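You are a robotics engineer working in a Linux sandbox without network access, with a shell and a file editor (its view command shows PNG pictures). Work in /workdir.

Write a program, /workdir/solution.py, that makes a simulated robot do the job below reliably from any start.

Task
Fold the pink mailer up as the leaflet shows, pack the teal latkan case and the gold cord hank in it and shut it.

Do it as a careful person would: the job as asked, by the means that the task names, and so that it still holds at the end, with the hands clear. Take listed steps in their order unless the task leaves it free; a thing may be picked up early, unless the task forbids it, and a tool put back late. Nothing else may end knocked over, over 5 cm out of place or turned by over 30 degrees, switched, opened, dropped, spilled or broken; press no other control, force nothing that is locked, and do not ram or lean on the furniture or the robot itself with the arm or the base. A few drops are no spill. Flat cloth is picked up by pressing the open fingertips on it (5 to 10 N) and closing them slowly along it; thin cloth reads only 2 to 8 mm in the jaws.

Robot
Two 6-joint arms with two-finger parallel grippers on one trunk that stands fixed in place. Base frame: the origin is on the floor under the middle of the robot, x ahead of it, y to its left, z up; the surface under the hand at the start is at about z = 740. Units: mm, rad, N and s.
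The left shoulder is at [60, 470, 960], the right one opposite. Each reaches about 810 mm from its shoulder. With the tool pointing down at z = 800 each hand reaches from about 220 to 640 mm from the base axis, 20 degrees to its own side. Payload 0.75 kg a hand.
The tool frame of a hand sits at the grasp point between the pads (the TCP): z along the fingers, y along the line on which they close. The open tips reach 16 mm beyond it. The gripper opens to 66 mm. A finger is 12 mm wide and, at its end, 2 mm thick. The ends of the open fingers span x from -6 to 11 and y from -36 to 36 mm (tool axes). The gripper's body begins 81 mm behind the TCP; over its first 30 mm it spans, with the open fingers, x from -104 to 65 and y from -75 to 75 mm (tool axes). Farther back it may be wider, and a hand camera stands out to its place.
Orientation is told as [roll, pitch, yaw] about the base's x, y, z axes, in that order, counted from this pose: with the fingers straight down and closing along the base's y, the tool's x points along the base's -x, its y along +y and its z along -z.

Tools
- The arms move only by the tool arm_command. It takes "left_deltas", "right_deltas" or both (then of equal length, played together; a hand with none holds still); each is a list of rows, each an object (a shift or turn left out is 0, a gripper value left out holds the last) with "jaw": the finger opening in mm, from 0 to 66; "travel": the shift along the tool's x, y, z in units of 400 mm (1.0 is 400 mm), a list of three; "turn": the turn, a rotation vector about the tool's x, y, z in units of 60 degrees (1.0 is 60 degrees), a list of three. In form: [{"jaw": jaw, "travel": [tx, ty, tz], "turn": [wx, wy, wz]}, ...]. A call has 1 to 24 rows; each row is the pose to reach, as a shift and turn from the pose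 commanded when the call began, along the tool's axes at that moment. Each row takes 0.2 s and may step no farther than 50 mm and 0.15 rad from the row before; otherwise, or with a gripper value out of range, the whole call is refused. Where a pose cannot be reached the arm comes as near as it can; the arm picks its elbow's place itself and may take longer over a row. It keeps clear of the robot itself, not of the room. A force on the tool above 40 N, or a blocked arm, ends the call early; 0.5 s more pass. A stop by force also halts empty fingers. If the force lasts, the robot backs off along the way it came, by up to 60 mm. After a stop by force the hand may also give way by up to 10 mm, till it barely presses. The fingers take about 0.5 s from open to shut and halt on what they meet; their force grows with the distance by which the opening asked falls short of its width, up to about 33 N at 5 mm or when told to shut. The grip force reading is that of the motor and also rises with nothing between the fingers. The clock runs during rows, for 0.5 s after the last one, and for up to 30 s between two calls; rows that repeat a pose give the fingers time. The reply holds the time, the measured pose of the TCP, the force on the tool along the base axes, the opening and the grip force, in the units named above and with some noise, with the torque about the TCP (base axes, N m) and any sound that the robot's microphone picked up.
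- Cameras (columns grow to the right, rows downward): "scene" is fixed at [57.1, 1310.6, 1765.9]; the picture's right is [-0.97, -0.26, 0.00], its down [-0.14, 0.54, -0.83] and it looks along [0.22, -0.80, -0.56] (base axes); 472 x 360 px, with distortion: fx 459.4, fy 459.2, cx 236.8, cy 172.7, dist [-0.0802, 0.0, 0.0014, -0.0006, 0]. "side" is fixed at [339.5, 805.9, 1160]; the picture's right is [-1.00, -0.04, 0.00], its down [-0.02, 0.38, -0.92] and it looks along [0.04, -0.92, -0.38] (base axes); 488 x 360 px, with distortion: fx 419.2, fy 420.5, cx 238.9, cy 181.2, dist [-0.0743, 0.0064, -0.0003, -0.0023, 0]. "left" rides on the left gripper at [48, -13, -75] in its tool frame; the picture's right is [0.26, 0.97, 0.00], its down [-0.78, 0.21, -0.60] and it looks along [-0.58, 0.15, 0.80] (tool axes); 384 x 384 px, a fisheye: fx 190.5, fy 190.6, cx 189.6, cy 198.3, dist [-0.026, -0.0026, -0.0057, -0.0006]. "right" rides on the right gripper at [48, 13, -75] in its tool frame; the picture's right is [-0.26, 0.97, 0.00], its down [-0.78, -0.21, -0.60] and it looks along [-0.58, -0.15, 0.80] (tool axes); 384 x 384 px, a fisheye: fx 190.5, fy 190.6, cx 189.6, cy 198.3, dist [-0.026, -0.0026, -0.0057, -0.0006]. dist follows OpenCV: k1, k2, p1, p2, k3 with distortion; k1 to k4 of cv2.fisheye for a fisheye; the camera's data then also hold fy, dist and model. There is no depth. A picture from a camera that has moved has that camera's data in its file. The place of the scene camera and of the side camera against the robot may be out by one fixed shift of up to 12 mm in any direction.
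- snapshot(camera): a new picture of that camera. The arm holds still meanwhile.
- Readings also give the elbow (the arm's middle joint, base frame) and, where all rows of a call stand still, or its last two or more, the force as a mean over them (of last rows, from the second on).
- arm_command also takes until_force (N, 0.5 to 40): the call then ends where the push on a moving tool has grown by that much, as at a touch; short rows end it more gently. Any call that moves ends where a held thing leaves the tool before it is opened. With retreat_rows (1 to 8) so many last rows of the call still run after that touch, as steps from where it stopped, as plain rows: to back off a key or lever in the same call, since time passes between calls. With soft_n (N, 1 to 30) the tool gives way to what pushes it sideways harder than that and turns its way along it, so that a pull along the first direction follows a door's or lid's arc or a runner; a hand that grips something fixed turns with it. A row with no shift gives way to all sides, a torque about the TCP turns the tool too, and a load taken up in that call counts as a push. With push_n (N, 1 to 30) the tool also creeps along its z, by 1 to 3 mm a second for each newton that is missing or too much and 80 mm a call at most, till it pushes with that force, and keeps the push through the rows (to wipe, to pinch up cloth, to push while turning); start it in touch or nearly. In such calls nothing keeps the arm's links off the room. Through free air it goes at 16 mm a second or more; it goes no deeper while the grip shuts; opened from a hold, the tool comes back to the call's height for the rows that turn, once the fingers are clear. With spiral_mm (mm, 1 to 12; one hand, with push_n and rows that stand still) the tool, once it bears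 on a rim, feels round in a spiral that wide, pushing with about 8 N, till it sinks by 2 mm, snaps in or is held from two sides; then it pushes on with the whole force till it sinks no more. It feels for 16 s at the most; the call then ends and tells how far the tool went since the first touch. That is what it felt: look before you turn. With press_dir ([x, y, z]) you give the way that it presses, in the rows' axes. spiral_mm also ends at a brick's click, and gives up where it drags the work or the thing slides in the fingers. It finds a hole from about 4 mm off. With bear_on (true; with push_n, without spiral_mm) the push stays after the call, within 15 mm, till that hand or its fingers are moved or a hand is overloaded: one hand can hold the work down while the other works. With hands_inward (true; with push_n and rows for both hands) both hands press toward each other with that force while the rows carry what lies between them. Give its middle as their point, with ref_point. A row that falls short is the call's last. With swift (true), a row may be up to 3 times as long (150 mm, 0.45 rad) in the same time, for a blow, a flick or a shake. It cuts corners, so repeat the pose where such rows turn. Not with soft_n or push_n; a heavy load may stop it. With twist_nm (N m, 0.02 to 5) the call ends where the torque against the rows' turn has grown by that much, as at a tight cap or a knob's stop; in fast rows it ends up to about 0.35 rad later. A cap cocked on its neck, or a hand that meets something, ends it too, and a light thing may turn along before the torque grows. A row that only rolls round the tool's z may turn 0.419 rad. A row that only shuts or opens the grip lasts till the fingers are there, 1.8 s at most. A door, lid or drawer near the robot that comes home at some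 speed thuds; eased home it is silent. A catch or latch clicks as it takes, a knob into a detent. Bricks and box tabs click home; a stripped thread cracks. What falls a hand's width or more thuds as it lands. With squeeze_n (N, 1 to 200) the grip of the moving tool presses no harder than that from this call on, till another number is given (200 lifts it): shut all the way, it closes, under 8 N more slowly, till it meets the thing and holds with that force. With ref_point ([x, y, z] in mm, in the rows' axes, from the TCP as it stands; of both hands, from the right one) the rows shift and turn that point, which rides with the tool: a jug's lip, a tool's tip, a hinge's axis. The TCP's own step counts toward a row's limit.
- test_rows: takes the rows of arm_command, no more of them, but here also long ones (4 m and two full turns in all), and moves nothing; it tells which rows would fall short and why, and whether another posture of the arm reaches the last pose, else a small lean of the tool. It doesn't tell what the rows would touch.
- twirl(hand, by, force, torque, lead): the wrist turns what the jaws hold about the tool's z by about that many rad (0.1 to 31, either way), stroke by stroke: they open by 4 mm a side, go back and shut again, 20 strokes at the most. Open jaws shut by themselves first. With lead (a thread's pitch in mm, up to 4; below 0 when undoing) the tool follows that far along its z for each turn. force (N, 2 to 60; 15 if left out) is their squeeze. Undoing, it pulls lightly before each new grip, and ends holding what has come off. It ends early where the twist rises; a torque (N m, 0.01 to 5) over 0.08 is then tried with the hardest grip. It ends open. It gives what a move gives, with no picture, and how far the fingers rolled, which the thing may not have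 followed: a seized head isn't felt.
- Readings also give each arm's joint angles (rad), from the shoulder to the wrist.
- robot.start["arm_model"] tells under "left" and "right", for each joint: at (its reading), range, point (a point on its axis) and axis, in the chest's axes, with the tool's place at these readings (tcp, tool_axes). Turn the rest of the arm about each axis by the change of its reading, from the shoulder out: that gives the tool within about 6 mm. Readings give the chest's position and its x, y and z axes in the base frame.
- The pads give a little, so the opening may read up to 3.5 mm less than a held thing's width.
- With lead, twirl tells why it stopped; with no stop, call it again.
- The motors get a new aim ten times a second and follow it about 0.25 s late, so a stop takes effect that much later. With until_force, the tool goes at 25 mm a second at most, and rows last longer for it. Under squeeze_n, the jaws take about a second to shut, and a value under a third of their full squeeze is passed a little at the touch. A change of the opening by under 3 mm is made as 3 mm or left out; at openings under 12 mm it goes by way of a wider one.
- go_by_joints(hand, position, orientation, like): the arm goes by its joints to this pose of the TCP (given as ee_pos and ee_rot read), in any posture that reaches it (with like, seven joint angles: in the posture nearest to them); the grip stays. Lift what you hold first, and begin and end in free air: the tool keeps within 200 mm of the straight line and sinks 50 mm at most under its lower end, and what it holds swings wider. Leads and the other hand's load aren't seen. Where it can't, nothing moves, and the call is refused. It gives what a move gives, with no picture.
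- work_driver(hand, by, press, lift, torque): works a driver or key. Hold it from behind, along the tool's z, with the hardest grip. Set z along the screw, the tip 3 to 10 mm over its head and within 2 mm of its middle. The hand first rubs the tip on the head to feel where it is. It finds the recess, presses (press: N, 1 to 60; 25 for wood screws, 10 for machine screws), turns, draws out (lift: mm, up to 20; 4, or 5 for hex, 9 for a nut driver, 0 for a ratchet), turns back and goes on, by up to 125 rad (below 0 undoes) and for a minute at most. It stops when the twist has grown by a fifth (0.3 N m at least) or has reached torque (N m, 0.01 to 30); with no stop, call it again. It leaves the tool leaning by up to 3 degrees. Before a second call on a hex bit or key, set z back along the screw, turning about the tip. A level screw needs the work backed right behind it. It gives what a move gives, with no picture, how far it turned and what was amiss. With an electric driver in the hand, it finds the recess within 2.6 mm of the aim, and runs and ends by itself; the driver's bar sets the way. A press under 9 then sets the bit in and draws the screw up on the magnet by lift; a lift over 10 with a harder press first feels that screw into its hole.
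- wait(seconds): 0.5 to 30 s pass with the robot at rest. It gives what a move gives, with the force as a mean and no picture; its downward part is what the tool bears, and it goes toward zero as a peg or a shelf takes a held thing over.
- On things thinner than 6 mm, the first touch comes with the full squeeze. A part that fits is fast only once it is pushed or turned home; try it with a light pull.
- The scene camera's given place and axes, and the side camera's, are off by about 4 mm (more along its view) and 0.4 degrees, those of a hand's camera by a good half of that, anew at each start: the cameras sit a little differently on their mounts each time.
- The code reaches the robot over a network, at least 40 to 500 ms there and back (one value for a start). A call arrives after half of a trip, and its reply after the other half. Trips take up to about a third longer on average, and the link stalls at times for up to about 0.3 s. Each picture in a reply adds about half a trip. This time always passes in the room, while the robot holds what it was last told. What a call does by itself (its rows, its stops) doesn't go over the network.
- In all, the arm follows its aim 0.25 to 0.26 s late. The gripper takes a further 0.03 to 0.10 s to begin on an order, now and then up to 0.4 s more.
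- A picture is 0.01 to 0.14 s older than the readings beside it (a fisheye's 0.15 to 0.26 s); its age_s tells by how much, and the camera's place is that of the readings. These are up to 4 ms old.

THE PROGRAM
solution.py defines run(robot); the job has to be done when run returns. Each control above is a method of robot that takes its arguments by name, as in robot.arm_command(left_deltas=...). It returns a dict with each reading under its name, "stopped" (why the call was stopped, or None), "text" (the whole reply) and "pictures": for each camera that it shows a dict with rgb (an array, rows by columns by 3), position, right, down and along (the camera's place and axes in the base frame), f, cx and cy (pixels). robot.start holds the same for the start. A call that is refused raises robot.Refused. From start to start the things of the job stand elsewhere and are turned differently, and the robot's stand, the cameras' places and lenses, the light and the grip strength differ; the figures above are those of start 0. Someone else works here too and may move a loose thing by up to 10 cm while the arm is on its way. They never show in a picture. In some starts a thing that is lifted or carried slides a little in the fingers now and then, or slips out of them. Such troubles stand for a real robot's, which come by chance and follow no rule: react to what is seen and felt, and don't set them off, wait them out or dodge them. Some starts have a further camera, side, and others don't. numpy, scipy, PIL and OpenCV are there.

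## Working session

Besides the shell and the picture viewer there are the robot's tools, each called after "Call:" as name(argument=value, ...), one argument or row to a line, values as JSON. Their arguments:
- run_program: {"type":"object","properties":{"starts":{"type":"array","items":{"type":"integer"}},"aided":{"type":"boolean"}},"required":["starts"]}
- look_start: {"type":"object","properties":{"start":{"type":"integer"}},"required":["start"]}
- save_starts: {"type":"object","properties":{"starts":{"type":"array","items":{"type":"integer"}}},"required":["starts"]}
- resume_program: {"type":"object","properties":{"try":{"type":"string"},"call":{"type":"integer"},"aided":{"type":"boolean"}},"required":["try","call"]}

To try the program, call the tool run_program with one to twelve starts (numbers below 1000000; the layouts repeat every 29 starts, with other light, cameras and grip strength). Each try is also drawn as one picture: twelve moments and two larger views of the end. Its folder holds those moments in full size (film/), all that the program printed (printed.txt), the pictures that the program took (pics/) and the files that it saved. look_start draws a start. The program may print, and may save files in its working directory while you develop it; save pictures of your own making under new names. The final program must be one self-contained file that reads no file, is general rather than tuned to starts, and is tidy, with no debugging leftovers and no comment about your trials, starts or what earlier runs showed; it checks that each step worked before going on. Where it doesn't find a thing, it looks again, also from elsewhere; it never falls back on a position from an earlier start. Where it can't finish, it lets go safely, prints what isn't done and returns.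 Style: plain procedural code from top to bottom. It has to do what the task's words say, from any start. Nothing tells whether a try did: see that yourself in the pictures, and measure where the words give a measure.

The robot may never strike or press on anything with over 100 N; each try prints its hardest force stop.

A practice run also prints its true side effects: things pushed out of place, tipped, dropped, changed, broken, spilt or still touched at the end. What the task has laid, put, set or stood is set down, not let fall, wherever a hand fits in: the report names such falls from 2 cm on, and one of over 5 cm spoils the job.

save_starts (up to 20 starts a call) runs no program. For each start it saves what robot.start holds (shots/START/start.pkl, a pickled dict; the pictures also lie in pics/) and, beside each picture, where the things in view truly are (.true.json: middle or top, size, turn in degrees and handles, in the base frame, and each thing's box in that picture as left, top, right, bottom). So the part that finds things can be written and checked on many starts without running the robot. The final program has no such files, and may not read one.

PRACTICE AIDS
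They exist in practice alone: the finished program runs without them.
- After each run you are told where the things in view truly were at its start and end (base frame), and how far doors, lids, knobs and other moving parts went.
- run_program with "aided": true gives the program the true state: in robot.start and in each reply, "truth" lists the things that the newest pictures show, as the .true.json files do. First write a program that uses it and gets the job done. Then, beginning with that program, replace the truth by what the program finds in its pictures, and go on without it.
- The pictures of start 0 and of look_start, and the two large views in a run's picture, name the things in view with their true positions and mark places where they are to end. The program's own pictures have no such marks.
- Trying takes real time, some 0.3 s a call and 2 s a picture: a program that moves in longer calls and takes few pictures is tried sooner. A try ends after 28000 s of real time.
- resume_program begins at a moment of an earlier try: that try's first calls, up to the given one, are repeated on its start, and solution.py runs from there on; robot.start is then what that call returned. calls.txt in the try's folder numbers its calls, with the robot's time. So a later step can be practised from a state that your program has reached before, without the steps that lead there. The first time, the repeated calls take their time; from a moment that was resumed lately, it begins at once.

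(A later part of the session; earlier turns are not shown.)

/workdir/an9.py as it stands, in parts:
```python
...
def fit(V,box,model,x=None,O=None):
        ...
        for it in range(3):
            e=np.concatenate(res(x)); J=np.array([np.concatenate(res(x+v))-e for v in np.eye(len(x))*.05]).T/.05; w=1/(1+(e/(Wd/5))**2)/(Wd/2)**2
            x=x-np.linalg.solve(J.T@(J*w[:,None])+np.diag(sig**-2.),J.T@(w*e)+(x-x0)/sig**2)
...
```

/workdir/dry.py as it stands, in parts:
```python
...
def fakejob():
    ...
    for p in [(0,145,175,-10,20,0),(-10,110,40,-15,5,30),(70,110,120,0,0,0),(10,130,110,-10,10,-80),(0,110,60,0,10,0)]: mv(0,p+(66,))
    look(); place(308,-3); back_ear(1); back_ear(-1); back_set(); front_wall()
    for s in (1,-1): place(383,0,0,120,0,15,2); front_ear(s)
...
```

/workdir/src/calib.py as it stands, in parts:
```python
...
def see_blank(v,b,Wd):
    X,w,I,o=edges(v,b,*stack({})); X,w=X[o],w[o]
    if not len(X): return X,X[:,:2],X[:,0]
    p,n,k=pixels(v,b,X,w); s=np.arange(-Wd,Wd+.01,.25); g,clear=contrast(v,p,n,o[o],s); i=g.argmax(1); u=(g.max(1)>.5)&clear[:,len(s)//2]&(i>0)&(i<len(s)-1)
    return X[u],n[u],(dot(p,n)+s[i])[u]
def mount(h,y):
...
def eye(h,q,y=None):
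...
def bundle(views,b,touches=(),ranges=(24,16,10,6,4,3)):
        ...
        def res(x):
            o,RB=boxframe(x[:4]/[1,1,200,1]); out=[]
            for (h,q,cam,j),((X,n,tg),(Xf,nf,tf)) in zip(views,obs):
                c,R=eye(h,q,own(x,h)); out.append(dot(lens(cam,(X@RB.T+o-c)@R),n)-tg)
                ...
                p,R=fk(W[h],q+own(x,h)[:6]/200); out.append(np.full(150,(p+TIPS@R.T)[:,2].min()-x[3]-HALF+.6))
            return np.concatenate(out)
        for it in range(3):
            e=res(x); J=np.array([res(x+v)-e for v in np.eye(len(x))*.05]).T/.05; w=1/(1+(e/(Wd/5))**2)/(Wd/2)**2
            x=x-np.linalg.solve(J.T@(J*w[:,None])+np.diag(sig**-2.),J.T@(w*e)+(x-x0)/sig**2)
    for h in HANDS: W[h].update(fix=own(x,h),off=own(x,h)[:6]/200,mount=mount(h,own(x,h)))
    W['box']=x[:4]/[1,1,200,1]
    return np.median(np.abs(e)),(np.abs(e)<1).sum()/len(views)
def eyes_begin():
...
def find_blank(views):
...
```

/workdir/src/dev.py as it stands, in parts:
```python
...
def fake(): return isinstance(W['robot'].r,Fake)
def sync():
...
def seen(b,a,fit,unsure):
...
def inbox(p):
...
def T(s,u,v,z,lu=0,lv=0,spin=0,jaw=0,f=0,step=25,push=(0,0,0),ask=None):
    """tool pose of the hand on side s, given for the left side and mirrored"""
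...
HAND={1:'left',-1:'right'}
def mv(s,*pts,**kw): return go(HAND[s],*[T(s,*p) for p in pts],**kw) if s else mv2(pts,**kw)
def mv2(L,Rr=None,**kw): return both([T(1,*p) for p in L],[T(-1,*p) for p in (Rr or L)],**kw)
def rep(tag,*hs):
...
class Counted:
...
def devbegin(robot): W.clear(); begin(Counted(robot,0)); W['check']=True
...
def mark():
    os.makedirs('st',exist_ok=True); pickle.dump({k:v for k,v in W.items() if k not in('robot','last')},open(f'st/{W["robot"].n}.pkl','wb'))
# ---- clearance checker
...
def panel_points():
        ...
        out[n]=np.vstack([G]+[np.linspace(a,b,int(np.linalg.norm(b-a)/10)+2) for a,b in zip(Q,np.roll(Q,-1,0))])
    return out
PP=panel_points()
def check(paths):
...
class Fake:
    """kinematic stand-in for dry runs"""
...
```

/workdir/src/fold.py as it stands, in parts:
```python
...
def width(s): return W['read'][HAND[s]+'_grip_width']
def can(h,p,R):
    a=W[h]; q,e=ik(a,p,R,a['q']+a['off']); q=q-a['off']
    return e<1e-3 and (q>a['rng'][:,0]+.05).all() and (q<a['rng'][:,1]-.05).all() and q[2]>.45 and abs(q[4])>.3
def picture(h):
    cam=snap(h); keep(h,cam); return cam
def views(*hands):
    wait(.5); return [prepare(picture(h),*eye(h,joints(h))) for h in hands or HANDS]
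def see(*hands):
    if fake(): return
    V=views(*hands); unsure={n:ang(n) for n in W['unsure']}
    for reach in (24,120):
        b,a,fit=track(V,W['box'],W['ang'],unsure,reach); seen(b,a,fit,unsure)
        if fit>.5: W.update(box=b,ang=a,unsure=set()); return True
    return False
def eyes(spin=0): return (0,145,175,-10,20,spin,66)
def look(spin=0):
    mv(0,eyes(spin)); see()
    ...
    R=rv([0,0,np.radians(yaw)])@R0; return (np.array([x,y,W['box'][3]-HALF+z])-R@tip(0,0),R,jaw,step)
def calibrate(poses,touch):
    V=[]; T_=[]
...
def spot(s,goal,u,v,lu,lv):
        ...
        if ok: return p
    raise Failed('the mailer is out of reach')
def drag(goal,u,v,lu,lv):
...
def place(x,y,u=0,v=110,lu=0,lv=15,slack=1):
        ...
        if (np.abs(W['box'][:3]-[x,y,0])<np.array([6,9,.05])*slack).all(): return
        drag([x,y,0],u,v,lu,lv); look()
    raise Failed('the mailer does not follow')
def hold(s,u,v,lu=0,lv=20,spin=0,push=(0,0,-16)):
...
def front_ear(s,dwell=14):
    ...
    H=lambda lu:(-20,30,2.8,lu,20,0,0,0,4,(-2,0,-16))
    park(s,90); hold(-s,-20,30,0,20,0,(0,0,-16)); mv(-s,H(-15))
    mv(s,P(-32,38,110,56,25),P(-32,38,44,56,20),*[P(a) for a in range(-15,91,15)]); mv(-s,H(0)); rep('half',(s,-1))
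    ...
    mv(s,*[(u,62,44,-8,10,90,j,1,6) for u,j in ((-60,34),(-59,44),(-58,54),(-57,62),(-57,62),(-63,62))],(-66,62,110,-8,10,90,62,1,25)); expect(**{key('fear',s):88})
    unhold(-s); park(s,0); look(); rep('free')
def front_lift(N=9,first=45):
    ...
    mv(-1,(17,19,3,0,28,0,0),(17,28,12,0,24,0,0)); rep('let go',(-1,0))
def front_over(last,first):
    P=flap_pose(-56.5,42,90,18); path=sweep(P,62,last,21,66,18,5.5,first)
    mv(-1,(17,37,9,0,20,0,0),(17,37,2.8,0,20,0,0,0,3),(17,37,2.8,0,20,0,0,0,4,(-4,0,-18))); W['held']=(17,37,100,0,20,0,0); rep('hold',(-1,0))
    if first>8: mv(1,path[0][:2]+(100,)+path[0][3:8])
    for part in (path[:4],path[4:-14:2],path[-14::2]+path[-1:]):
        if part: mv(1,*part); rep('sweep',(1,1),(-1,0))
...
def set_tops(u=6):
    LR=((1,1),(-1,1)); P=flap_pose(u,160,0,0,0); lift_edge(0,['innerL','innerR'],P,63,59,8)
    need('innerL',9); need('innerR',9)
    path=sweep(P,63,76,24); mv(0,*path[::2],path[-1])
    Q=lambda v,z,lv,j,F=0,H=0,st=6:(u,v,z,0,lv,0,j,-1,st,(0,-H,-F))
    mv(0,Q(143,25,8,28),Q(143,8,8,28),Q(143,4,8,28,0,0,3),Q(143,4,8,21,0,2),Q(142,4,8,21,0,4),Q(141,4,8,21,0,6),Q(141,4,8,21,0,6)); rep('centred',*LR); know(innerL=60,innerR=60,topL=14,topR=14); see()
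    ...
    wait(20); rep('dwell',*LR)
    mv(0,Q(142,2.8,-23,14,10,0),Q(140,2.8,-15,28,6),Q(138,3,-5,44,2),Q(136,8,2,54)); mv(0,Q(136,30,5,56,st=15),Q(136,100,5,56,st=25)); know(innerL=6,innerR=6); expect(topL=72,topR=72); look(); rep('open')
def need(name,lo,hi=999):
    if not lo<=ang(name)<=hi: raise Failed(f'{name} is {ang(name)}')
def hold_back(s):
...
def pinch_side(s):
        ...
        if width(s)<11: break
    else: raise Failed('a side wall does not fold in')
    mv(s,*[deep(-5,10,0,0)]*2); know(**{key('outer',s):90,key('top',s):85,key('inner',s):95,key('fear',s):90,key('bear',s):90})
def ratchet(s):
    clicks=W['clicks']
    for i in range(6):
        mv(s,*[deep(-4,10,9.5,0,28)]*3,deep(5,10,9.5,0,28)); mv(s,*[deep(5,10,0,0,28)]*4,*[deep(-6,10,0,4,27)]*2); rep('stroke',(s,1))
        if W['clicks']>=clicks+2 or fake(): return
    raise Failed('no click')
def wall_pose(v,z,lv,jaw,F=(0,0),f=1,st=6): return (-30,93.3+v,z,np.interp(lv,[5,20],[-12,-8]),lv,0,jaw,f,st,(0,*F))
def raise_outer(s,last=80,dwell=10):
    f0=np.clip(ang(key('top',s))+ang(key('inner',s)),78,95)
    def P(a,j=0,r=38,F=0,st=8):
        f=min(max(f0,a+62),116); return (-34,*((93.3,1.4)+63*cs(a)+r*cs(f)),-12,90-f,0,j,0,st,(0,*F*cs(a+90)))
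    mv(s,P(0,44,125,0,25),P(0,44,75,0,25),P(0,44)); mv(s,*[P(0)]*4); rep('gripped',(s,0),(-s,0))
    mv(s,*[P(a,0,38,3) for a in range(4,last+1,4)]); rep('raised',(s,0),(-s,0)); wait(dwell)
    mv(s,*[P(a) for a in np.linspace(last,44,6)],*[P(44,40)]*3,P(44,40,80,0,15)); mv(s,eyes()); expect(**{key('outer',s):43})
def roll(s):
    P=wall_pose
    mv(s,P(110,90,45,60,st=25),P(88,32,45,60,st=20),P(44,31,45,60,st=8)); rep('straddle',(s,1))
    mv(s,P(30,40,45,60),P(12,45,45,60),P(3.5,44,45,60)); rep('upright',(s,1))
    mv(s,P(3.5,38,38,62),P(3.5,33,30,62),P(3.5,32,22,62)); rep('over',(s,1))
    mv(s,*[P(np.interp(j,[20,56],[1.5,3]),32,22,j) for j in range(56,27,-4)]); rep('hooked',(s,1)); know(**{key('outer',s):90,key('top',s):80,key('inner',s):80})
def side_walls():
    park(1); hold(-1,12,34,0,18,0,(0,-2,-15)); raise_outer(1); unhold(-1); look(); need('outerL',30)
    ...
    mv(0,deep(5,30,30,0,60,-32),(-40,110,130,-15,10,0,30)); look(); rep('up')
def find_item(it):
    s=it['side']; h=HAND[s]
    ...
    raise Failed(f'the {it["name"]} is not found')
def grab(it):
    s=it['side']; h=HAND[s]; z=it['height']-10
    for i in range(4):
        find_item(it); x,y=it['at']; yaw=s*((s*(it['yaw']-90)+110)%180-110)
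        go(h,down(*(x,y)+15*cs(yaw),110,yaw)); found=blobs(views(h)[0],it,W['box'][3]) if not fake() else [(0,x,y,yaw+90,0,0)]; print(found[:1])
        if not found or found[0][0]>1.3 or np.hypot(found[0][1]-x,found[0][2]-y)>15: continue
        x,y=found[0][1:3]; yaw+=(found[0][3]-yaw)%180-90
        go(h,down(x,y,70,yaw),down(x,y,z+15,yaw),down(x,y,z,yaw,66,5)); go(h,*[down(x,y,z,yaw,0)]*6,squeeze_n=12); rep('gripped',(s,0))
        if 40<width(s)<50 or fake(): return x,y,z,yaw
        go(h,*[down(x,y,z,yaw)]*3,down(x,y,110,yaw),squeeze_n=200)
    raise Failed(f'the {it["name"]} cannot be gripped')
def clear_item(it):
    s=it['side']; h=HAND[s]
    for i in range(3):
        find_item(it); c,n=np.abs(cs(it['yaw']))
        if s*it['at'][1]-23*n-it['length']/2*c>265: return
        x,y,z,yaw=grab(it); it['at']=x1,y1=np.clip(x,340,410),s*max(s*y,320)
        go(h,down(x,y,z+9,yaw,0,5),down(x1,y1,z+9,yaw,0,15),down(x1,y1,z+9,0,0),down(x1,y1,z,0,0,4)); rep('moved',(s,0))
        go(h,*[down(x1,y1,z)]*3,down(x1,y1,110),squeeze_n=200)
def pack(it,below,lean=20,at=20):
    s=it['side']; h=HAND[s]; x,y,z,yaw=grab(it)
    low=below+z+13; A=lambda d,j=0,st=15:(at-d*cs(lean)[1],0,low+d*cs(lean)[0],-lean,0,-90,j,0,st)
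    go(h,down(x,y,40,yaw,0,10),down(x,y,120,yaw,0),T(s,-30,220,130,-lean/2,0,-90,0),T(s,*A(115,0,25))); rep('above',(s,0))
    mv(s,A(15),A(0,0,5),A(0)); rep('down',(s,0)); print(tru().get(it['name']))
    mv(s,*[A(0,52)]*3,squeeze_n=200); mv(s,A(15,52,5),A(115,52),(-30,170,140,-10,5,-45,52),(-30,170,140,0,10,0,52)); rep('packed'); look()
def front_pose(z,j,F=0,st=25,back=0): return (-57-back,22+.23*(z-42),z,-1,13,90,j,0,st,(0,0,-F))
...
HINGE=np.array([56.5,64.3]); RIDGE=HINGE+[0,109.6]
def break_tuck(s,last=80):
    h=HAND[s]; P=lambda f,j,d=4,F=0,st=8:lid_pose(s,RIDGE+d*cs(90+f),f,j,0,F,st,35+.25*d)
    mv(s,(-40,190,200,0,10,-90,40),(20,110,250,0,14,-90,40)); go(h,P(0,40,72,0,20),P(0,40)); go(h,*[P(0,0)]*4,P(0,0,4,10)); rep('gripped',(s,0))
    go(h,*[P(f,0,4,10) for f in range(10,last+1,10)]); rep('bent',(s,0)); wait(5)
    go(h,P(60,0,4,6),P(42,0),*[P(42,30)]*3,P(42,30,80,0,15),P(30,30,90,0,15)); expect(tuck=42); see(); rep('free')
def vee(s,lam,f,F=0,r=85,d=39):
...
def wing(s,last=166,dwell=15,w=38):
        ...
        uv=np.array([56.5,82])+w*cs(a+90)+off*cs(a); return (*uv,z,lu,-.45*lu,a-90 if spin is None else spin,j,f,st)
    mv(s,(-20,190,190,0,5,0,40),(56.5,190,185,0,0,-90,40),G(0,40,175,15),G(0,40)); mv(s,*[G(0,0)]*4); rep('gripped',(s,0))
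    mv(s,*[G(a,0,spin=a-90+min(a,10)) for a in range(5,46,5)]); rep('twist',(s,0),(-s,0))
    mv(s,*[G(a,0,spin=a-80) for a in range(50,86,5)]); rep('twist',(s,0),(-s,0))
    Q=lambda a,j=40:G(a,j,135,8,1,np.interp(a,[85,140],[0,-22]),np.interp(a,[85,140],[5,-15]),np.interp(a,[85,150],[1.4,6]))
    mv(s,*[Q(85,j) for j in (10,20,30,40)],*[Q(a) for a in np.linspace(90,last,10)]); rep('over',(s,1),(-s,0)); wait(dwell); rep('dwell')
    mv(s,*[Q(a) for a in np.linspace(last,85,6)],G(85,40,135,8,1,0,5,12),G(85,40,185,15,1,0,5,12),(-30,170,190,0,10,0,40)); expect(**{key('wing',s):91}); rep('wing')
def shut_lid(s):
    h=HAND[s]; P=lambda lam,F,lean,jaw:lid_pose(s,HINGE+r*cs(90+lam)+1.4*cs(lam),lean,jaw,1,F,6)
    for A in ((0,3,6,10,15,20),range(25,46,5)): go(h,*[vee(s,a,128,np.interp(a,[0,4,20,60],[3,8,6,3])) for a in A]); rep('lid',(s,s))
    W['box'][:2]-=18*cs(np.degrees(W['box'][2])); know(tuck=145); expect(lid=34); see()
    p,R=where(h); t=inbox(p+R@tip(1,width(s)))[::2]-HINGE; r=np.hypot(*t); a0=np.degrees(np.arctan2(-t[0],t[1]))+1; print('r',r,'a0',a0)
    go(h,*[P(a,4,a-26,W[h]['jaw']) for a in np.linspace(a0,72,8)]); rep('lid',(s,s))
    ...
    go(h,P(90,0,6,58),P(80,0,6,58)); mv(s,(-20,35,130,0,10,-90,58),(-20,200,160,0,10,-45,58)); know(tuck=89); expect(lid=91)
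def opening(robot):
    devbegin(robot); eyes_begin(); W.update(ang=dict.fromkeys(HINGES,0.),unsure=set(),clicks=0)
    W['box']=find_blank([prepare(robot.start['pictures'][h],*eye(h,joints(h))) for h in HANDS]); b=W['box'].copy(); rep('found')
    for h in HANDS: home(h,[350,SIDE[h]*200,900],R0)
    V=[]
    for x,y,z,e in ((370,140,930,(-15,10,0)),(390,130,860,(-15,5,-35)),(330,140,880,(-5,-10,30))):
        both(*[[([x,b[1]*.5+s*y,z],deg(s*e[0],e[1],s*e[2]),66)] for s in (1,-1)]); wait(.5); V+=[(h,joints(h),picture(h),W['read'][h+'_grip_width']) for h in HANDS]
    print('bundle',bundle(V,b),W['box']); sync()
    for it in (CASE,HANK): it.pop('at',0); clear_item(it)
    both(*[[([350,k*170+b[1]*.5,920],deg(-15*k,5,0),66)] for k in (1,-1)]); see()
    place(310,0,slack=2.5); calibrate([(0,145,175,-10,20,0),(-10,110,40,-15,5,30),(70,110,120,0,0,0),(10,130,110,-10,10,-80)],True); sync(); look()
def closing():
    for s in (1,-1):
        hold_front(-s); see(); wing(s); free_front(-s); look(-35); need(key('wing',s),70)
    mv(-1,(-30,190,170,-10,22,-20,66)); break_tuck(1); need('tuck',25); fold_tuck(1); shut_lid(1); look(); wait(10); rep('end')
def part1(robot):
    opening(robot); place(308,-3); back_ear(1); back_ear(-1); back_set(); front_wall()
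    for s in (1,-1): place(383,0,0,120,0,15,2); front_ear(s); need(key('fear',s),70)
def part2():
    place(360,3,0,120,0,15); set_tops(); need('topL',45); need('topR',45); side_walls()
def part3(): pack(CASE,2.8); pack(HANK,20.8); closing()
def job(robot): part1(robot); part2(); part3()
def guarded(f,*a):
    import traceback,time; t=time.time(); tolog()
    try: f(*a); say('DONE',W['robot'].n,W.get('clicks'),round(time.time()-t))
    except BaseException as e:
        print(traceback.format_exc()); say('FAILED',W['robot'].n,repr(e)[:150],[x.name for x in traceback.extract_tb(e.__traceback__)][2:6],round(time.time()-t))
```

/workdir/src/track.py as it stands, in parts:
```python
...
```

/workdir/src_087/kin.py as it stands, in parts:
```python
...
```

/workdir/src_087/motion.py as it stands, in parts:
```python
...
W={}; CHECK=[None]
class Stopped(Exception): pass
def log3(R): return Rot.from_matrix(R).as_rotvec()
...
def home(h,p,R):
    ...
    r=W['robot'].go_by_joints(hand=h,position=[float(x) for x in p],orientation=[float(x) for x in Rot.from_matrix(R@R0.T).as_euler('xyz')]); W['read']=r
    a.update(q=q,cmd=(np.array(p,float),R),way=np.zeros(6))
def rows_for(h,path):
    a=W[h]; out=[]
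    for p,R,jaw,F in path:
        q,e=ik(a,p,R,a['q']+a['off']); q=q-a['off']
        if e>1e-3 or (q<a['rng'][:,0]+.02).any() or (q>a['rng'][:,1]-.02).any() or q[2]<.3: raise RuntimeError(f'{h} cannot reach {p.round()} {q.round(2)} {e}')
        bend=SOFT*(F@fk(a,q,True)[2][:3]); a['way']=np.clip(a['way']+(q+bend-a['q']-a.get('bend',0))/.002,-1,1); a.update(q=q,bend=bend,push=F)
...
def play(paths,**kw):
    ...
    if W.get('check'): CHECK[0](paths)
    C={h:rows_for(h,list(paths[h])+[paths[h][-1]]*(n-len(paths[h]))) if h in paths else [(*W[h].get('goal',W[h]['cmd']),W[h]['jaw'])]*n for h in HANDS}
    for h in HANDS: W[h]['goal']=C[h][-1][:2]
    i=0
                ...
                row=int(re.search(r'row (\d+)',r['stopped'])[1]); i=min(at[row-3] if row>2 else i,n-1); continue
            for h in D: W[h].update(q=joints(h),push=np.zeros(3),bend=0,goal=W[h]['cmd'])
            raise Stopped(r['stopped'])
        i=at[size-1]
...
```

View /workdir/v/m.png

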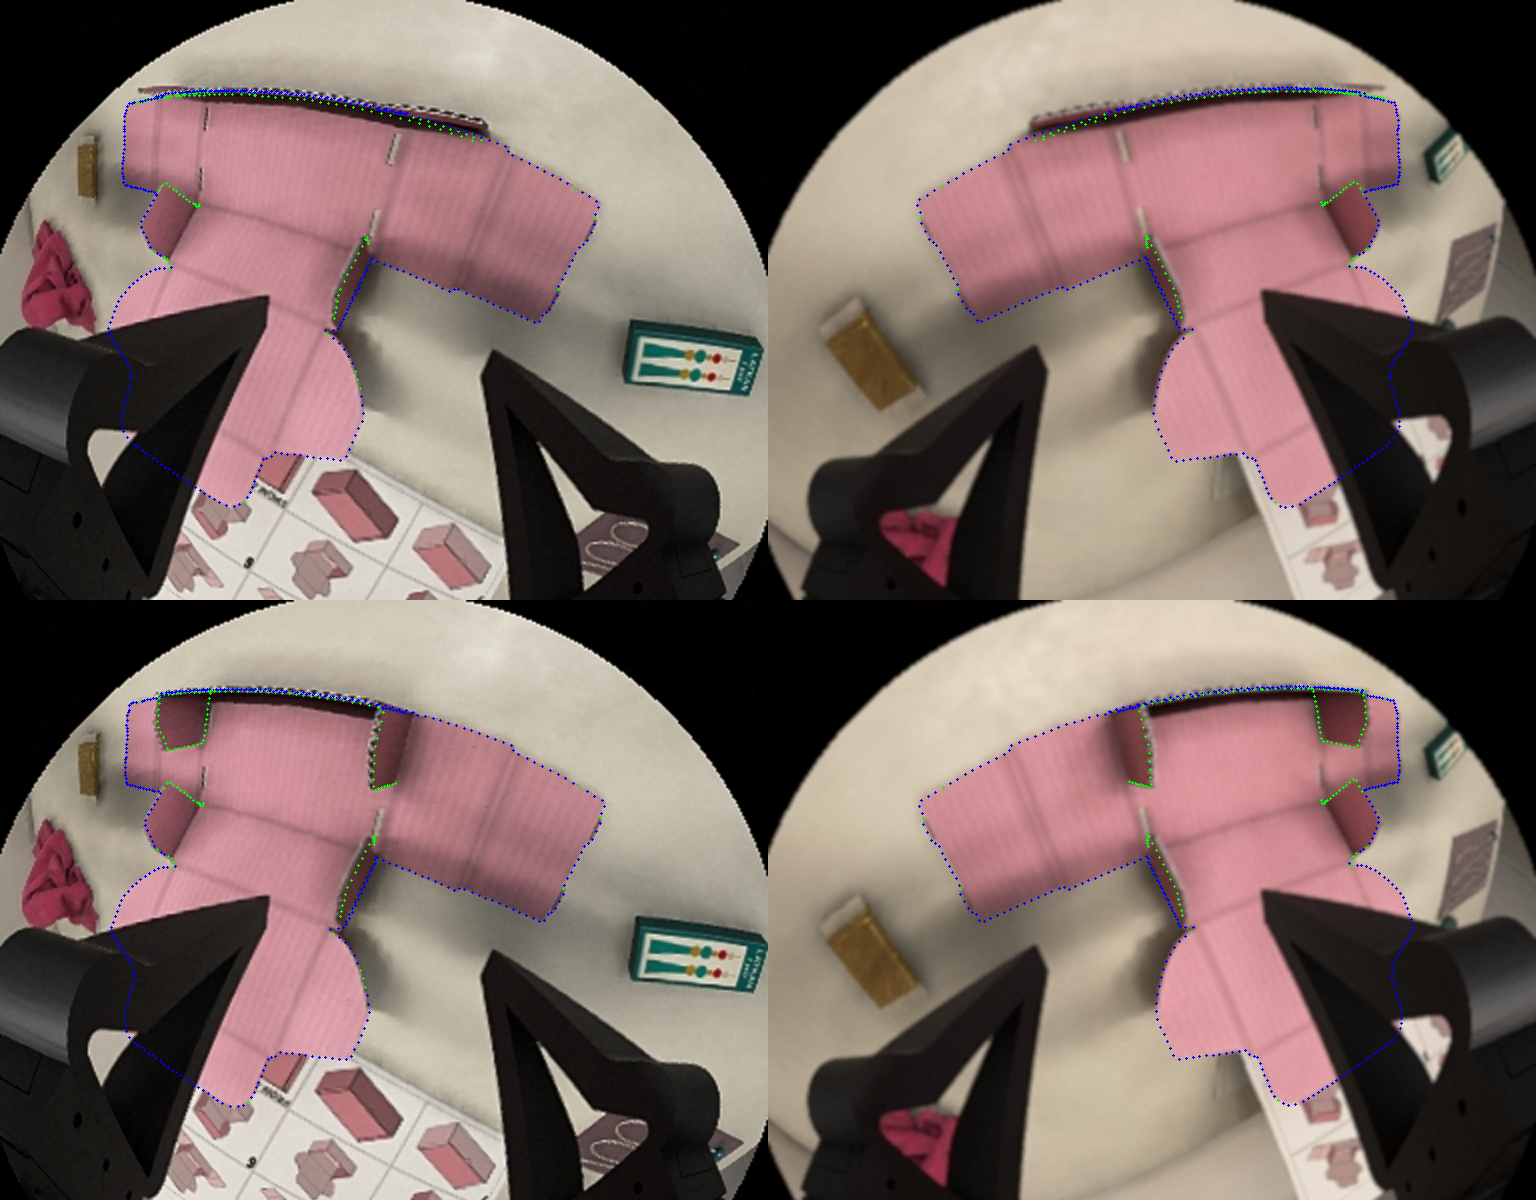

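```bash
cd /workdir && cp -r src src_093 && python3 - <<'E'
import re
p='src/motion.py'; s=open(p).read()
s=s.replace("class Stopped(Exception): pass","class Trouble(Exception): pass")
s=s.replace("raise Stopped(","raise Trouble(").replace("raise RuntimeError(f'{h} cannot","raise Trouble(f'{h} cannot")
s=s.replace("a.update(q=q,cmd=(np.array(p,float),R),way=np.zeros(6))","a.update(q=q,cmd=(np.array(p,float),R),way=np.zeros(6),home=q)")
s=s.replace("""def rows_for(h,path):
    a=W[h]; out=[]""","""def rows_for(a,path):
    out=[]""").replace("f'{h} cannot reach","f'cannot reach")
s=s.replace("""    C={h:rows_for(h,list""","""    A={h:dict(W[h]) for h in HANDS}
    C={h:rows_for(A[h],list""").replace("for h in HANDS: W[h]['goal']=C[h][-1][:2]","for h in HANDS: W[h].update(A[h],goal=C[h][-1][:2])")
s=s.replace("for h in D: W[h].update(q=joints(h),push=np.zeros(3),bend=0,goal=W[h]['cmd'])","for h in D: W[h].update(q=joints(h),push=np.zeros(3),bend=0,goal=W[h]['cmd'],jaw=D[h][0][2])")
open(p,'w').write(s)
p='src/calib.py'; s=open(p).read()
s=s.replace("if not len(X): return X,X[:,:2],X[:,0]","if not len(X): return X,X[:,:2],X[:,0],0")
s=s.replace("return X[u],n[u],(dot(p,n)+s[i])[u]","return X[u],n[u],(dot(p,n)+s[i])[u],clear.all(1).sum()")
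s=s.replace("((X,n,tg),(Xf,nf,tf))","((X,n,tg,_),(Xf,nf,tf))").replace("return np.concatenate(out)\n","return out\n")
s=s.replace("e=res(x); J=np.array([res(x+v)-e for","e=np.concatenate(res(x)); J=np.array([np.concatenate(res(x+v))-e for")
s=s.replace("""    for h in HANDS: W[h].update(fix=""","""    share=[((np.abs(e)<1.5).sum()+10)/(o[0][3]+10) for e,o in zip(res(x)[::2],obs)]; print('bundle',np.array(share)*100,x[:4])
    if min(share)<.5: return False
    for h in HANDS: W[h].update(fix=""").replace("return np.median(np.abs(e)),(np.abs(e)<1).sum()/len(views)","return True")
open(p,'w').write(s)

p='src/fold.py'; s=open(p).read()
def cut(name,new):
    global s
    m=re.search(r'^def '+name+r'\(.*?(?=^def |^[A-Z]+=|\Z)',s,re.S|re.M); assert m,name
    s=s[:m.start()]+new.lstrip('\n')+s[m.end():]
cut('see','''
def see(*hands):
    if fake(): W['unsure']=set(); return True
    V=W['views']=views(*hands); unsure={n:ang(n) for n in HINGES if n in W['unsure']}
    for reach in (24,120):
        b,a,fit=track(V,W['box'],W['ang'],unsure,reach); seen(b,a,fit,unsure)
        if fit>.6: W.update(box=b,ang=a,unsure=set()); return True
    return False
''')
cut('look','''
def above(pose):
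    b=W['box']; W['box']=np.r_[np.clip(b[:3],[290,-60,-.15],[400,60,.15]),b[3]]; P=[T(s,*pose) for s in (1,-1)]; W['box']=b
    return P
def look(spin=0,u=0):
    for i,pose in enumerate([(u,145,175,u/5-10,20,spin,66),(-20,190,215,-12,24,-30,66),(-20,190,215,-12,24,10,66)]):
        if i==2: W['unsure']=set(HINGES)
        both(*[[p] for p in above(pose)])
        if see(): return
    raise Failed('the mailer is not seen')
def retreat():
    for i in range(3):
        try:
            P={}
            for h in HANDS:
                p,R=aim(h); w=W['read'][h+'_grip_width']; jaw=min(w+24,66) if w>.8 and W['carrying']!=h else W[h]['jaw']; top=W['box'][3]+215
                q=p-R[:,2]*np.clip(top-p[2],0,60); P[h]=route(h,[(p,R,jaw)]*3+[(q,R,jaw,12),(np.r_[q[:2],max(q[2],top)],R,jaw)])
                while len(P[h])>3 and not can(h,*P[h][-1][:2],0): P[h].pop()
            play(P)
            for h,(p,R,*_) in zip(HANDS,above((-20,190,215,-12,24,0))):
                a=W[h]; q0=a['q']+a['off']; q1=ik(a,p,R,a['home'])[0]
                play({h:[(*fk(a,q),None,np.zeros(3)) for q in np.linspace(q0,q1,int(np.abs(q1-q0).max()/.08)+2)]})
            return
        except Trouble as e: print('TROUBLE in retreat',e)
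    raise Failed('the hands are stuck')
def achieve(what,done,act,hinges=(),tries=4,view=(0,0)):
    for i in range(tries):
        if done(): return
        print('\\nSTAGE',what,i)
        try: act(i); look(*view)
        except Trouble as e: print('TROUBLE',what,e); retreat(); W['unsure']|=set(hinges); set_aside(); look(*view)
    if not done(): raise Failed(what)
''')
s=s.replace("def can(h,p,R):","def can(h,p,R,bend=.3):").replace("abs(q[4])>.3\n","abs(q[4])>bend\n")
cut('calibrate','''
def calibrate(poses):
    V=[]
    for p in poses: both(*[[w] for w in p]); wait(.5); V+=[(h,joints(h),picture(h),W['read'][h+'_grip_width']) for h in HANDS]
    if not bundle(V,W['box']): raise Trouble('the pictures disagree')
    return V
def survey():
    for i in range(4):
        y0=W['box'][1]/2
        try: return calibrate([[([x,y0+s*y,z],deg(s*e[0],e[1],s*e[2]),66) for s in (1,-1)] for x,y,z,e in ((370,140,930,(-15,10,0)),(390,130,860,(-15,5,-35)),(330,140,880,(-5,-10,30)))])
        except Trouble: both(*[[([330,s*170,1000],R0,66)] for s in (1,-1)]); W['box']=find_blank(views())
    raise Failed('the mailer is not found')
def gauge(i):
    place(310,0,slack=2.5); V=calibrate([[T(s,*p,66) for s in (1,-1)] for p in [(0,145,175,-10,20,0),(-10,110,40,-15,5,30),(70,110,120,0,0,0),(10,130,110,-10,10,-80)]]); b=W['box'].copy()
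    P=lambda z,st=25,F=0:(0,110,z,0,10,0,0,0,st,(0,0,-F))
    mv(0,P(60),P(9),P(2.5,3),*[P(2.5,3,9)]*3); wait(.5); touches=[(h,joints(h)) for h in HANDS]; rep('touch',(1,0),(-1,0)); mv(0,P(5),P(60)); look()
    W['gauged']=np.linalg.norm(W['box'][:2]-b[:2])<10 and bundle(V,b,touches,(3,3)); sync()
''')
s=s.replace("raise Failed('the mailer is out of reach')","raise Trouble('the mailer is out of reach')")
s=s.replace("drag([x,y,0],u,v,lu,lv); look()","drag([*((x,y)+5*unit((x,y)-W['box'][:2])),0],u,v,lu,lv); look()").replace("raise Failed('the mailer does not follow')","raise Trouble('the mailer does not follow')")
cut('back_ear','''
def lift(s,k,P,L,first):
    for n in (8.5,10,11.5):
        if ang(k)<11: lift_edge(s,[k],P,L,first,n)
def back_ear(s,i):
    k=key('bear',s); P=flap_pose(84,90,0); L=51
    place(308,-3,slack=2); park(s); hold(-s,30,48,0,14); first=8 if ang(k)<30 else int(ang(k)-12)//4*4; flat=ang(k)<11; lift(s,k,P,L,56)
    if ang(k)>=11:
        path=sweep(P,L,184,14.3,first=first)
        if not flat: mv(s,*enter(P,L,path,first))
        mv(s,*path[::2],path[-1]); rep('over',(s,1),(-s,0)); wait(6+8*i)
        mv(s,*[p[:8]+(14,) for p in path[:-29:-4]],P((L+4)*cs(65),12,14)); expect(**{k:88})
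    mv(s,P((L*.8,100),12,25)); unhold(-s)
def enter(P,L,path,first):
    if first>16: return [path[0][:2]+(100,)+path[0][3:8],path[0]]
    return [P((L+14,100),12,25,path[0][6]),P((L+14)*cs(8),12,20,path[0][6]),path[0]]
''')
cut('back_set','''
def back_set(i):
    place(306,-5,slack=1.5); hold(1,-8,44,-15,17); raise_back(-1,ang('back'),90+4*i,38,0,4); wait(15); leave_back(-1,90+4*i,56); park(-1); unhold(1); expect(back=43)
''')
s=s.replace("    park(s,90); hold(-s,-20,30,0,20,0,(0,0,-16))","    place(383,0,0,120,0,15,2); park(s,90); hold(-s,-20,30,0,20,0,(0,0,-16))").replace("unhold(-s); park(s,0); look(); rep('free')","unhold(-s); park(s,0)")
s=s.replace("def front_over(last,first):","def front_over(last,first,flat):").replace("    if first>8: mv(1,path[0][:2]+(100,)+path[0][3:8])\n","    if not flat: mv(1,*enter(P,62,path,first))\n")
cut('front_wall','''
def front_wall(i):
    place(383,0,-5,105,-5,12,1+.3*(i>0)); park(1,0,90); flat=ang('front')<8
    if flat: front_lift(9+min(i,3))
    else: mv(-1,(17,37,100,0,20,0,0))
    if ang('front')>=8: front_over(140+4*(ang('front')>60),max(int(ang('front')-16)//4*4,8),flat); unhold(-1)
    else: mv(1,(-130,40,100,-8,10,90,66)); mv(-1,(17,28,100,0,24,0,0),(0,150,110,0,15,0,0))
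    park(1,90,0)
def chain(s): return ang(key('top',s))+ang(key('inner',s))
def lift_inner(s,i):
    place(360,3,0,120,0,15,1.5); park(s); hold(-s,12,34,0,18,0,(0,-2,-16)); P=flap_pose(6,160,0); lift(s,key('inner',s),P,63,59); mv(s,P((77,100),12,25)); unhold(-s)
''')
s=s.replace("""    LR=((1,1),(-1,1)); P=flap_pose(u,160,0,0,0); lift_edge(0,['innerL','innerR'],P,63,59,8)
    need('innerL',9); need('innerR',9)
    path=sweep(P,63,76,24); mv(0,*path[::2],path[-1])
""","""    place(360,3,0,120,0,15,1.5); LR=((1,1),(-1,1)); P=flap_pose(u,160,0); first=[int(np.clip(chain(s)-12,8,72))//4*4 for s in (1,-1)]; paths=[sweep(P,63,76,24,first=f) for f in first]
    mv2(*[enter(P,63,p,f) for p,f in zip(paths,first)]); mv2(*[p[::2]+p[-1:] for p in paths])
""").replace("expect(topL=72,topR=72); look(); rep('open')","expect(topL=72,topR=72)")
s=s.replace("raise Failed(f'{name} is {ang(name)}')","raise Trouble(f'{name} is {ang(name)}')").replace("raise Failed('a side wall does not fold in')","raise Trouble('a side wall does not fold in')")
cut('ratchet','''
def ratchet(s):
    for i in range(6):
        mv(s,*[deep(-4,10,9.5,0,28)]*3,deep(5,10,9.5,0,28)); mv(s,*[deep(5,10,0,0,28)]*4,*[deep(-6,10,0,4+2*(i>2),27)]*2); rep('stroke',(s,1))
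        if fake(): W['clicks']+=2
        if W['clicks']>=2: return
def take_side(s,F=0):
    mv(s,(-40,110,130,-15,10,0,30),deep(5,30,30,0,60,-32),deep(3,30,30,0,28)); mv(s,*[deep(3,10,0,0,28)]*4,deep(3,10,0,F,28)); rep('holding',(s,1))
    if not 6<width(s)<12 and not fake(): raise Trouble('the side wall is not gripped')
def free_side(s):
    mv(s,*[deep(0,10,9.5,0,28)]*3,deep(3,30,30,0,28)); mv(s,deep(5,30,30,0,60,-32),(-40,110,130,-15,10,0,30))
def shift(x,y,s=1):
    for i in range(3):
        if (np.abs(W['box'][:3]-[x,y,0])<[16,20,.12]).all(): return
        b0=W['box'].copy(); take_side(s); path=[]
        for t in np.linspace(0,1,9)[1:]: W['box'][:3]=b0[:3]+t*([x,y,0]-b0[:3]); path.append(T(s,*deep(3,10,0,0,28)))
        go(HAND[s],*path); free_side(s); look()
''')
cut('side_walls','''
def left_outer(i):
    place(360,3,0,120,0,15,2); park(1); hold(-1,12,34,0,18,0,(0,-2,-15)); raise_outer(1); unhold(-1)
def left_wall(i):
    if ang('outerL')>84: take_side(1); ratchet(1)
    else:
        park(-1,0,-90,-179); hold_back(-1); roll(1); pinch_side(1); ratchet(1)
        mv(1,*[deep(-4,10,9.5,0,28)]*3,deep(3,10,9.5,0,28)); mv(1,*[deep(3,10,0,0,28)]*4); leave_back(-1,91,91); park(-1,-179,-90,0)
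    free_side(1); know(front=89); expect(back=89,outerL=90)
def right_wall(i):
    shift(363,3); take_side(1,8); see()
    if ang('outerR')>84: take_side(-1)
    else:
        if ang('outerR')<30: raise_outer(-1); see(); need('outerR',30)
        roll(-1); pinch_side(-1)
    ratchet(-1); free_side(0); expect(outerR=90)
''')
cut('find_item','''
def spy(it,x,y,z,yaw=0):
    h=HAND[it['side']]; go(h,down(x,y,z,yaw)); found=blobs(views(h)[0],it,W['box'][3]) if not fake() else [(0,x-30,y,90,0,0)]; print('blob',np.array(found[:1]))
    return found[0] if found else (99,x,y,0)
def find_item(it):
    s=it['side']
    for x,y in (it.get('at',(390,s*320)),(400,s*240),(470,s*400),(300,s*400),(300,s*240)):
        for i in range(3):
            odd,x1,y1,yaw=spy(it,np.clip(x+40+10*i,300,500),s*np.clip(s*y+15*i,170,470),170)[:4]
            if odd>7: break
            miss=np.hypot(x1-x,y1-y); x,y=x1,y1
            if odd<1 and miss<70: it.update(at=(x,y),yaw=yaw); return
    raise Trouble(f'the {it["name"]} is not found')
''')
cut('grab','''
def grab(it):
    s=it['side']; h=HAND[s]; z=it['height']-10
    for i in range(4):
        find_item(it); x,y=it['at']; yaw=s*((s*(it['yaw']-90)+110)%180-110); odd,x1,y1,turn=spy(it,*(x,y)+(20+8*i)*cs(yaw),110,yaw)[:4]
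        if (odd>1.3 or np.hypot(x1-x,y1-y)>15) and not fake(): continue
        x,y=x1,y1; yaw+=(turn-yaw)%180-90
        go(h,down(x,y,70,yaw),down(x,y,z+15,yaw),down(x,y,z,yaw,66,5)); go(h,*[down(x,y,z,yaw,0)]*6,squeeze_n=12); rep('gripped',(s,0))
        if holds(s): W['carrying']=h; return x,y,z,yaw
        go(h,*[down(x,y,z,yaw)]*3,down(x,y,110,yaw),squeeze_n=200)
    raise Trouble(f'the {it["name"]} cannot be gripped')
def holds(s): return 38<width(s)<52 or fake()
def set_down(it,x,y,yaw,z0):
    s=it['side']; h=HAND[s]; z=it['height']-10; it['at']=x,y
    go(h,down(x,y,z0,yaw,0,15),down(x,y,z0,0,0),down(x,y,z+9,0,0,15),down(x,y,z,0,0,4)); rep('moved',(s,0)); W['carrying']=None
    go(h,*[down(x,y,z)]*3,down(x,y,110),squeeze_n=200)
def set_aside():
    for it in (CASE,HANK):
        s=it['side']; h=HAND[s]
        if W['carrying']==h and holds(s): set_down(it,380,s*330,0,150)
    W['carrying']=None; play({h:route(h,[aim(h)]) for h in HANDS},squeeze_n=200)
''')
cut('clear_item','''
def clear_item(it):
    s=it['side']; h=HAND[s]; find_item(it); c,n=np.abs(cs(it['yaw'])); it['clear']=s*it['at'][1]-23*n-it['length']/2*c>265
    if it['clear']: return
    x,y,z,yaw=grab(it); go(h,down(x,y,z+9,yaw,0,5)); set_down(it,np.clip(x,340,410),s*max(s*y,320),yaw,z+9)
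def packed(it,below):
    if fake(): return it.get('fake')
    found=[(odd,*inbox([x,y,0])[:2]) for v in W['views'] for odd,x,y,*_ in blobs(v,it,W['box'][3]+below)]; print('packed?',np.array(sorted(found)[:3]))
    return any(odd<5 and abs(u)<45 and abs(v)<65 for odd,u,v in found)
''')
s=s.replace("s=it['side']; h=HAND[s]; x,y,z,yaw=grab(it)\n    low=","s=it['side']; h=HAND[s]; shift(365,3); mv(-s,(-20,200,175,-10,20,0,66)); x,y,z,yaw=grab(it); it['fake']=1\n    low=")
s=s.replace("""    go(h,down(x,y,40,yaw,0,10),down(x,y,120,yaw,0),T(s,-30,220,130,-lean/2,0,-90,0),T(s,*A(115,0,25))); rep('above',(s,0))
""","""    for leg in ([down(x,y,40,yaw,0,10)],[down(x,y,120,yaw,0),T(s,-30,220,130,-lean/2,0,-90,0)],[T(s,*A(115,0,25))]):
        go(h,*leg)
        if not holds(s): raise Trouble(f'the {it["name"]} has slipped out')
    rep('above',(s,0))
""").replace("    mv(s,*[A(0,52)]*3,squeeze_n=200);","    W['carrying']=None; mv(s,*[A(0,52)]*3,squeeze_n=200);").replace("rep('packed'); look()","rep('packed')")
s=s.replace("""    mv(s,(-20,190,190,0,5,0,40),(56.5,190,185,0,0,-90,40),G(0,40,175,15),G(0,40)); mv(s,*[G(0,0)]*4); rep('gripped',(s,0))
    mv(s,*[G(a,0,spin=a-90+min(a,10)) for a in range(5,46,5)]); rep('twist',(s,0),(-s,0))
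    mv(s,*[G(a,0,spin=a-80) for a in range(50,86,5)]); rep('twist',(s,0),(-s,0))
""","""    shift(368,3); hold_front(-s); see(); a0=np.clip(ang(key('wing',s)),0,80)
    mv(s,(-20,190,190,0,5,0,40),(56.5,190,185,0,0,-90,40),G(a0,40,185,15),G(a0,40)); mv(s,*[G(a0,0)]*4); rep('gripped',(s,0))
    if not 1<width(s)<4 and not fake(): raise Trouble('the wing is not gripped')
    mv(s,*[G(a,0,spin=a-90+min(a-a0,10)) for a in np.arange(85,a0,-5)[::-1]]); rep('twist',(s,0),(-s,0))
""").replace("expect(**{key('wing',s):91}); rep('wing')","expect(**{key('wing',s):91}); free_front(-s)")
s=s.replace("""    mv(s,(-40,190,200,0,10,-90,40),(20,110,250,0,14,-90,40)); go(h,P(0,40,72,0,20),P(0,40)); go(h,*[P(0,0)]*4,P(0,0,4,10)); rep('gripped',(s,0))
    go(h,*[P(f,0,4,10) for f in range(10,last+1,10)])""","""    shift(368,3); f0=ang('tuck'); make_room(s); go(h,P(f0,40,72,0,20),P(f0,40)); go(h,*[P(f0,0)]*4,P(f0,0,4,10)); rep('gripped',(s,0))
    if not 1<width(s)<4 and not fake(): raise Trouble('the flap is not gripped')
    go(h,*[P(f,0,4,10) for f in np.linspace(f0,last,9)[1:]])""").replace("expect(tuck=42); see(); rep('free')","expect(tuck=42); mv(s,(-40,190,220,0,10,-90,40),(-30,190,200,0,10,-45,40))")
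s=s.replace("def break_tuck(","def make_room(s): mv(-s,(-30,190,170,-10,22,-20,66)); mv(s,(-40,190,200,0,10,-90,40),(10,110,250,0,14,-90,40))\ndef break_tuck(")
s=s.replace("""    for A in ((0,3,6,10,15,20),range(25,46,5)): go(h,*[vee(s,a,128,np.interp(a,[0,4,20,60],[3,8,6,3])) for a in A]); rep('lid',(s,s))
    W['box'][:2]-=18*cs(np.degrees(W['box'][2])); know(tuck=145); expect(lid=34); see()
""","""    lam=ang('lid'); make_room(s)
    if lam<15 and ang('tuck')<70: fold_tuck(s); lam=0
    else:
        p,R=vee(s,lam,ang('tuck'))[:2]; go(h,(p-70*R[:,2],R,66),(p,R,66,8),*[vee(s,lam,f) for f in np.linspace(ang('tuck'),128,6)],*[vee(s,lam,128)]*2); rep('vee',(s,s))
    if lam<34:
        go(h,*[vee(s,a,128,np.interp(a,[0,4,20,60],[3,8,6,3])) for a in (0,3,6,10,15,20,25,30,35,40,45) if a>=lam]); rep('lid',(s,s))
        W['box'][:2]-=18*cs(np.degrees(W['box'][2]))
    know(tuck=145); expect(lid=max(lam,34)); see()
""")
cut('opening','''
def opening(robot):
    devbegin(robot); eyes_begin(); W.update(ang=dict.fromkeys(HINGES,0.),unsure=set(),clicks=0,carrying=None,gauged=False)
    W['box']=find_blank([prepare(robot.start['pictures'][h],*eye(h,joints(h))) for h in HANDS]); rep('found')
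    for h in HANDS: home(h,[350,SIDE[h]*200,900],R0)
    survey(); sync(); clear_items()
    achieve('the hands are not gauged',lambda:W['gauged'],gauge)
def clear_items():
    for it in (CASE,HANK): it['clear']=False; achieve(f'the {it["name"]} is in the way',lambda:it['clear'],lambda i:clear_item(it),view=None)
    look()
''')
s=s.replace("try: act(i); look(*view)","try: act(i); view and look(*view)").replace("set_aside(); look(*view)","set_aside(); look(*view or ())")
cut('closing','''
def closing():
    for s in (1,-1): achieve('a wing is not folded',lambda:ang(key('wing',s))>78,lambda i:wing(s,166,15+5*i),[key('wing',s)],view=(-35,0))
    achieve('the flap is not folded',lambda:ang('tuck')>25,lambda i:break_tuck(1),['tuck'],view=(-35,0))
    achieve('the lid is not shut',lambda:ang('lid')>82,lambda i:shut_lid(1),['lid','tuck']); wait(5); rep('end')
''')
cut('part1','''
def part1():
    for s in (1,-1): achieve('a back ear is not folded',lambda:ang(key('bear',s))>78,lambda i:back_ear(s,i),[key('bear',s)])
    achieve('the back wall is not up',lambda:ang('back')>38,back_set,['back'])
    achieve('the front wall is not up',lambda:ang('front')>83.5,front_wall,['front'],6,(0,50))
    for s in (1,-1): achieve('a front ear is not folded',lambda:ang(key('fear',s))>72,lambda i:front_ear(s,14+5*i),[key('fear',s)],view=(0,50))
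''')
cut('part2','''
def part2():
    clear_items(); CH=lambda *sides:[key(n,s) for s in sides for n in ('outer','top','inner')]
    for s in (1,-1): achieve('a side wall is not lifted',lambda:chain(s)>=11,lambda i:lift_inner(s,i),[key('inner',s)])
    achieve('the side walls are not creased',lambda:min(ang('topL'),ang('topR'))>45,lambda i:set_tops(),CH(1,-1))
    achieve('the left wall is not raised',lambda:ang('outerL')>30,left_outer,CH(1))
    for s,act in ((1,left_wall),(-1,right_wall)):
        W['clicks']=0; achieve('a side wall is not locked',lambda:W['clicks']>=2 and ang(key('outer',s))>84,act,['back']+CH(s))
''')
cut('part3','''
def part3():
    for it,below in ((CASE,2.8),(HANK,20.8)): achieve(f'the {it["name"]} is not packed',lambda:packed(it,below),lambda i:pack(it,below))
    closing()
''')
s=s.replace("def job(robot): part1(robot); part2(); part3()","def job(robot): opening(robot); part1(); part2(); part3()")
open(p,'w').write(s)
p='src/dev.py'; s=open(p).read()
s=s.replace("if k not in('robot','last')","if k not in('robot','last','views')")
open(p,'w').write(s)
E
cat dry.py; python3 dry.py; grep -E "near|Error|TROUBLE" /tmp/dry/log.txt | cut -c1-170
```

```text
import sys,os; sys.path.insert(0,'/workdir/src'); sys.path.insert(0,'/workdir'); os.makedirs('/tmp/dry',exist_ok=True); os.chdir('/tmp/dry')
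import fold,dev; from fold import *
from util import load
def fakejob():
    S=load(10); begin(Counted(Fake(S),0)); eyes_begin(); W.update(ang=dict.fromkeys(HINGES,0.),unsure=set(),clicks=0,box=np.array([310,0,0,741.4]),check=True)
    for h in HANDS: W[h]['q']=ik(W[h],np.array([350,SIDE[h]*200,900.]),R0,W[h]['q'])[0]
    for p in [(0,145,175,-10,20,0),(-10,110,40,-15,5,30),(70,110,120,0,0,0),(10,130,110,-10,10,-80),(0,110,60,0,10,0)]: mv(0,p+(66,))
    look(); place(308,-3); back_ear(1); back_ear(-1); back_set(); front_wall()
    for s in (1,-1): place(383,0,0,120,0,15,2); front_ear(s)
    part2(); part3()
guarded(fakejob)
FAILED 6 TypeError("back_ear() missing 1 required positional argument: 'i'") [] 0
TypeError: back_ear() missing 1 required positional argument: 'i'
FAILED 6 TypeError("back_ear() missing 1 required positional argument: 'i'") [] 0
```

```bash
cd /workdir && cat > dry.py <<'E'
import sys,os; sys.path.insert(0,'/workdir/src'); sys.path.insert(0,'/workdir'); os.makedirs('/tmp/dry',exist_ok=True); os.chdir('/tmp/dry')
import fold,dev; from fold import *
from util import load
def setup():
    S=load(10); begin(Counted(Fake(S),0)); eyes_begin(); W.update(ang=dict.fromkeys(HINGES,0.),unsure=set(),clicks=0,carrying=None,box=np.array([310,0,0,741.4]),check=True)
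    for h in HANDS: W[h]['q']=W[h]['home']=ik(W[h],np.array([350,SIDE[h]*200,900.]),R0,W[h]['q'])[0]
def fakejob():
    setup()
    for p in [(0,145,175,-10,20,0),(-10,110,40,-15,5,30),(70,110,120,0,0,0),(10,130,110,-10,10,-80),(0,110,60,0,10,0)]: mv(0,p+(66,))
    look(); part1(); part2(); part3(); retreat()
if __name__=='__main__': guarded(fakejob)
E
python3 dry.py; grep -E "near|Error|TROUBLE|^STAGE" /tmp/dry/log.txt | cut -c1-170
```

```text
DONE 251 2 10
STAGE a back ear is not folded 0
STAGE a back ear is not folded 0
STAGE the back wall is not up 0
STAGE the front wall is not up 0
   near at #48 of 3 rows: {'r fing-bearR': (-1, 2)}
   near at #49 of 4 rows: {'r fing-bearR': (-1, 0)}
   near at #50 of 6 rows: {'r fing-bearR': (-1, 0)}
   near at #54 of 6 rows: {'r fing-bearR': (-1, 0)}
   near at #55 of 7 rows: {'r fing-bearR': (-1, 0)}
   near at #56 of 6 rows: {'r fing-bearR': (-1, 0)}
   near at #57 of 5 rows: {'r fing-bearR': (-1, 0)}
STAGE a front ear is not folded 0
   near at #69 of 3 rows: {'r fing-front': (-6, 2)}
   near at #71 of 3 rows: {'r fing-front': (-1, 0)}
STAGE a front ear is not folded 0
   near at #80 of 3 rows: {'l fing-front': (-6, 2)}
   near at #82 of 3 rows: {'l fing-front': (-1, 0)}
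STAGE the teal latkan case is in the way 0
STAGE the gold cord hank is in the way 0
STAGE a side wall is not lifted 0
STAGE a side wall is not lifted 0
STAGE the side walls are not creased 0
   near at #116 of 24 rows: {'l fing-fearL': (-4, 23), 'r fing-fearR': (-4, 23)}
   near at #118 of 10 rows: {'l fing-fearL': (-5, 0), 'r fing-fearR': (-5, 0)}
STAGE the left wall is not raised 0
STAGE a side wall is not locked 0
   near at #138 of 6 rows: {'l q4': (0.29, 3)}
STAGE a side wall is not locked 0
   near at #165 of 6 rows: {'r q4': (0.29, 3), 'r d405-wingR': (-2, 2)}
   near at #167 of 8 rows: {'r d405-wingR': (1, 0)}
STAGE the teal latkan case is not packed 0
STAGE the gold cord hank is not packed 0
STAGE a wing is not folded 0
STAGE a wing is not folded 0
STAGE the flap is not folded 0
   near at #232 of 16 rows: {'l fing-tuck': (-5, 0)}
STAGE the lid is not shut 0
   near at #240 of 10 rows: {'l fing-tuck': (-2, 6)}
   near at #241 of 19 rows: {'l fing-tuck': (-9, 8)}
   near at #242 of 20 rows: {'l fing-tuck': (-3, 10), 'l fing-lid': (-2, 12)}
   near at #243 of 8 rows: {'l fing-lid': (-9, 7)}
   near at #244 of 14 rows: {'l fing-tuck': (-9, 0), 'l fing-lid': (-9, 4)}
   near at #245 of 5 rows: {'l fing-tuck': (-9, 0), 'l fing-lid': (-7, 4)}
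   near at #246 of 11 rows: {'l fing-lid': (-8, 0)}
```

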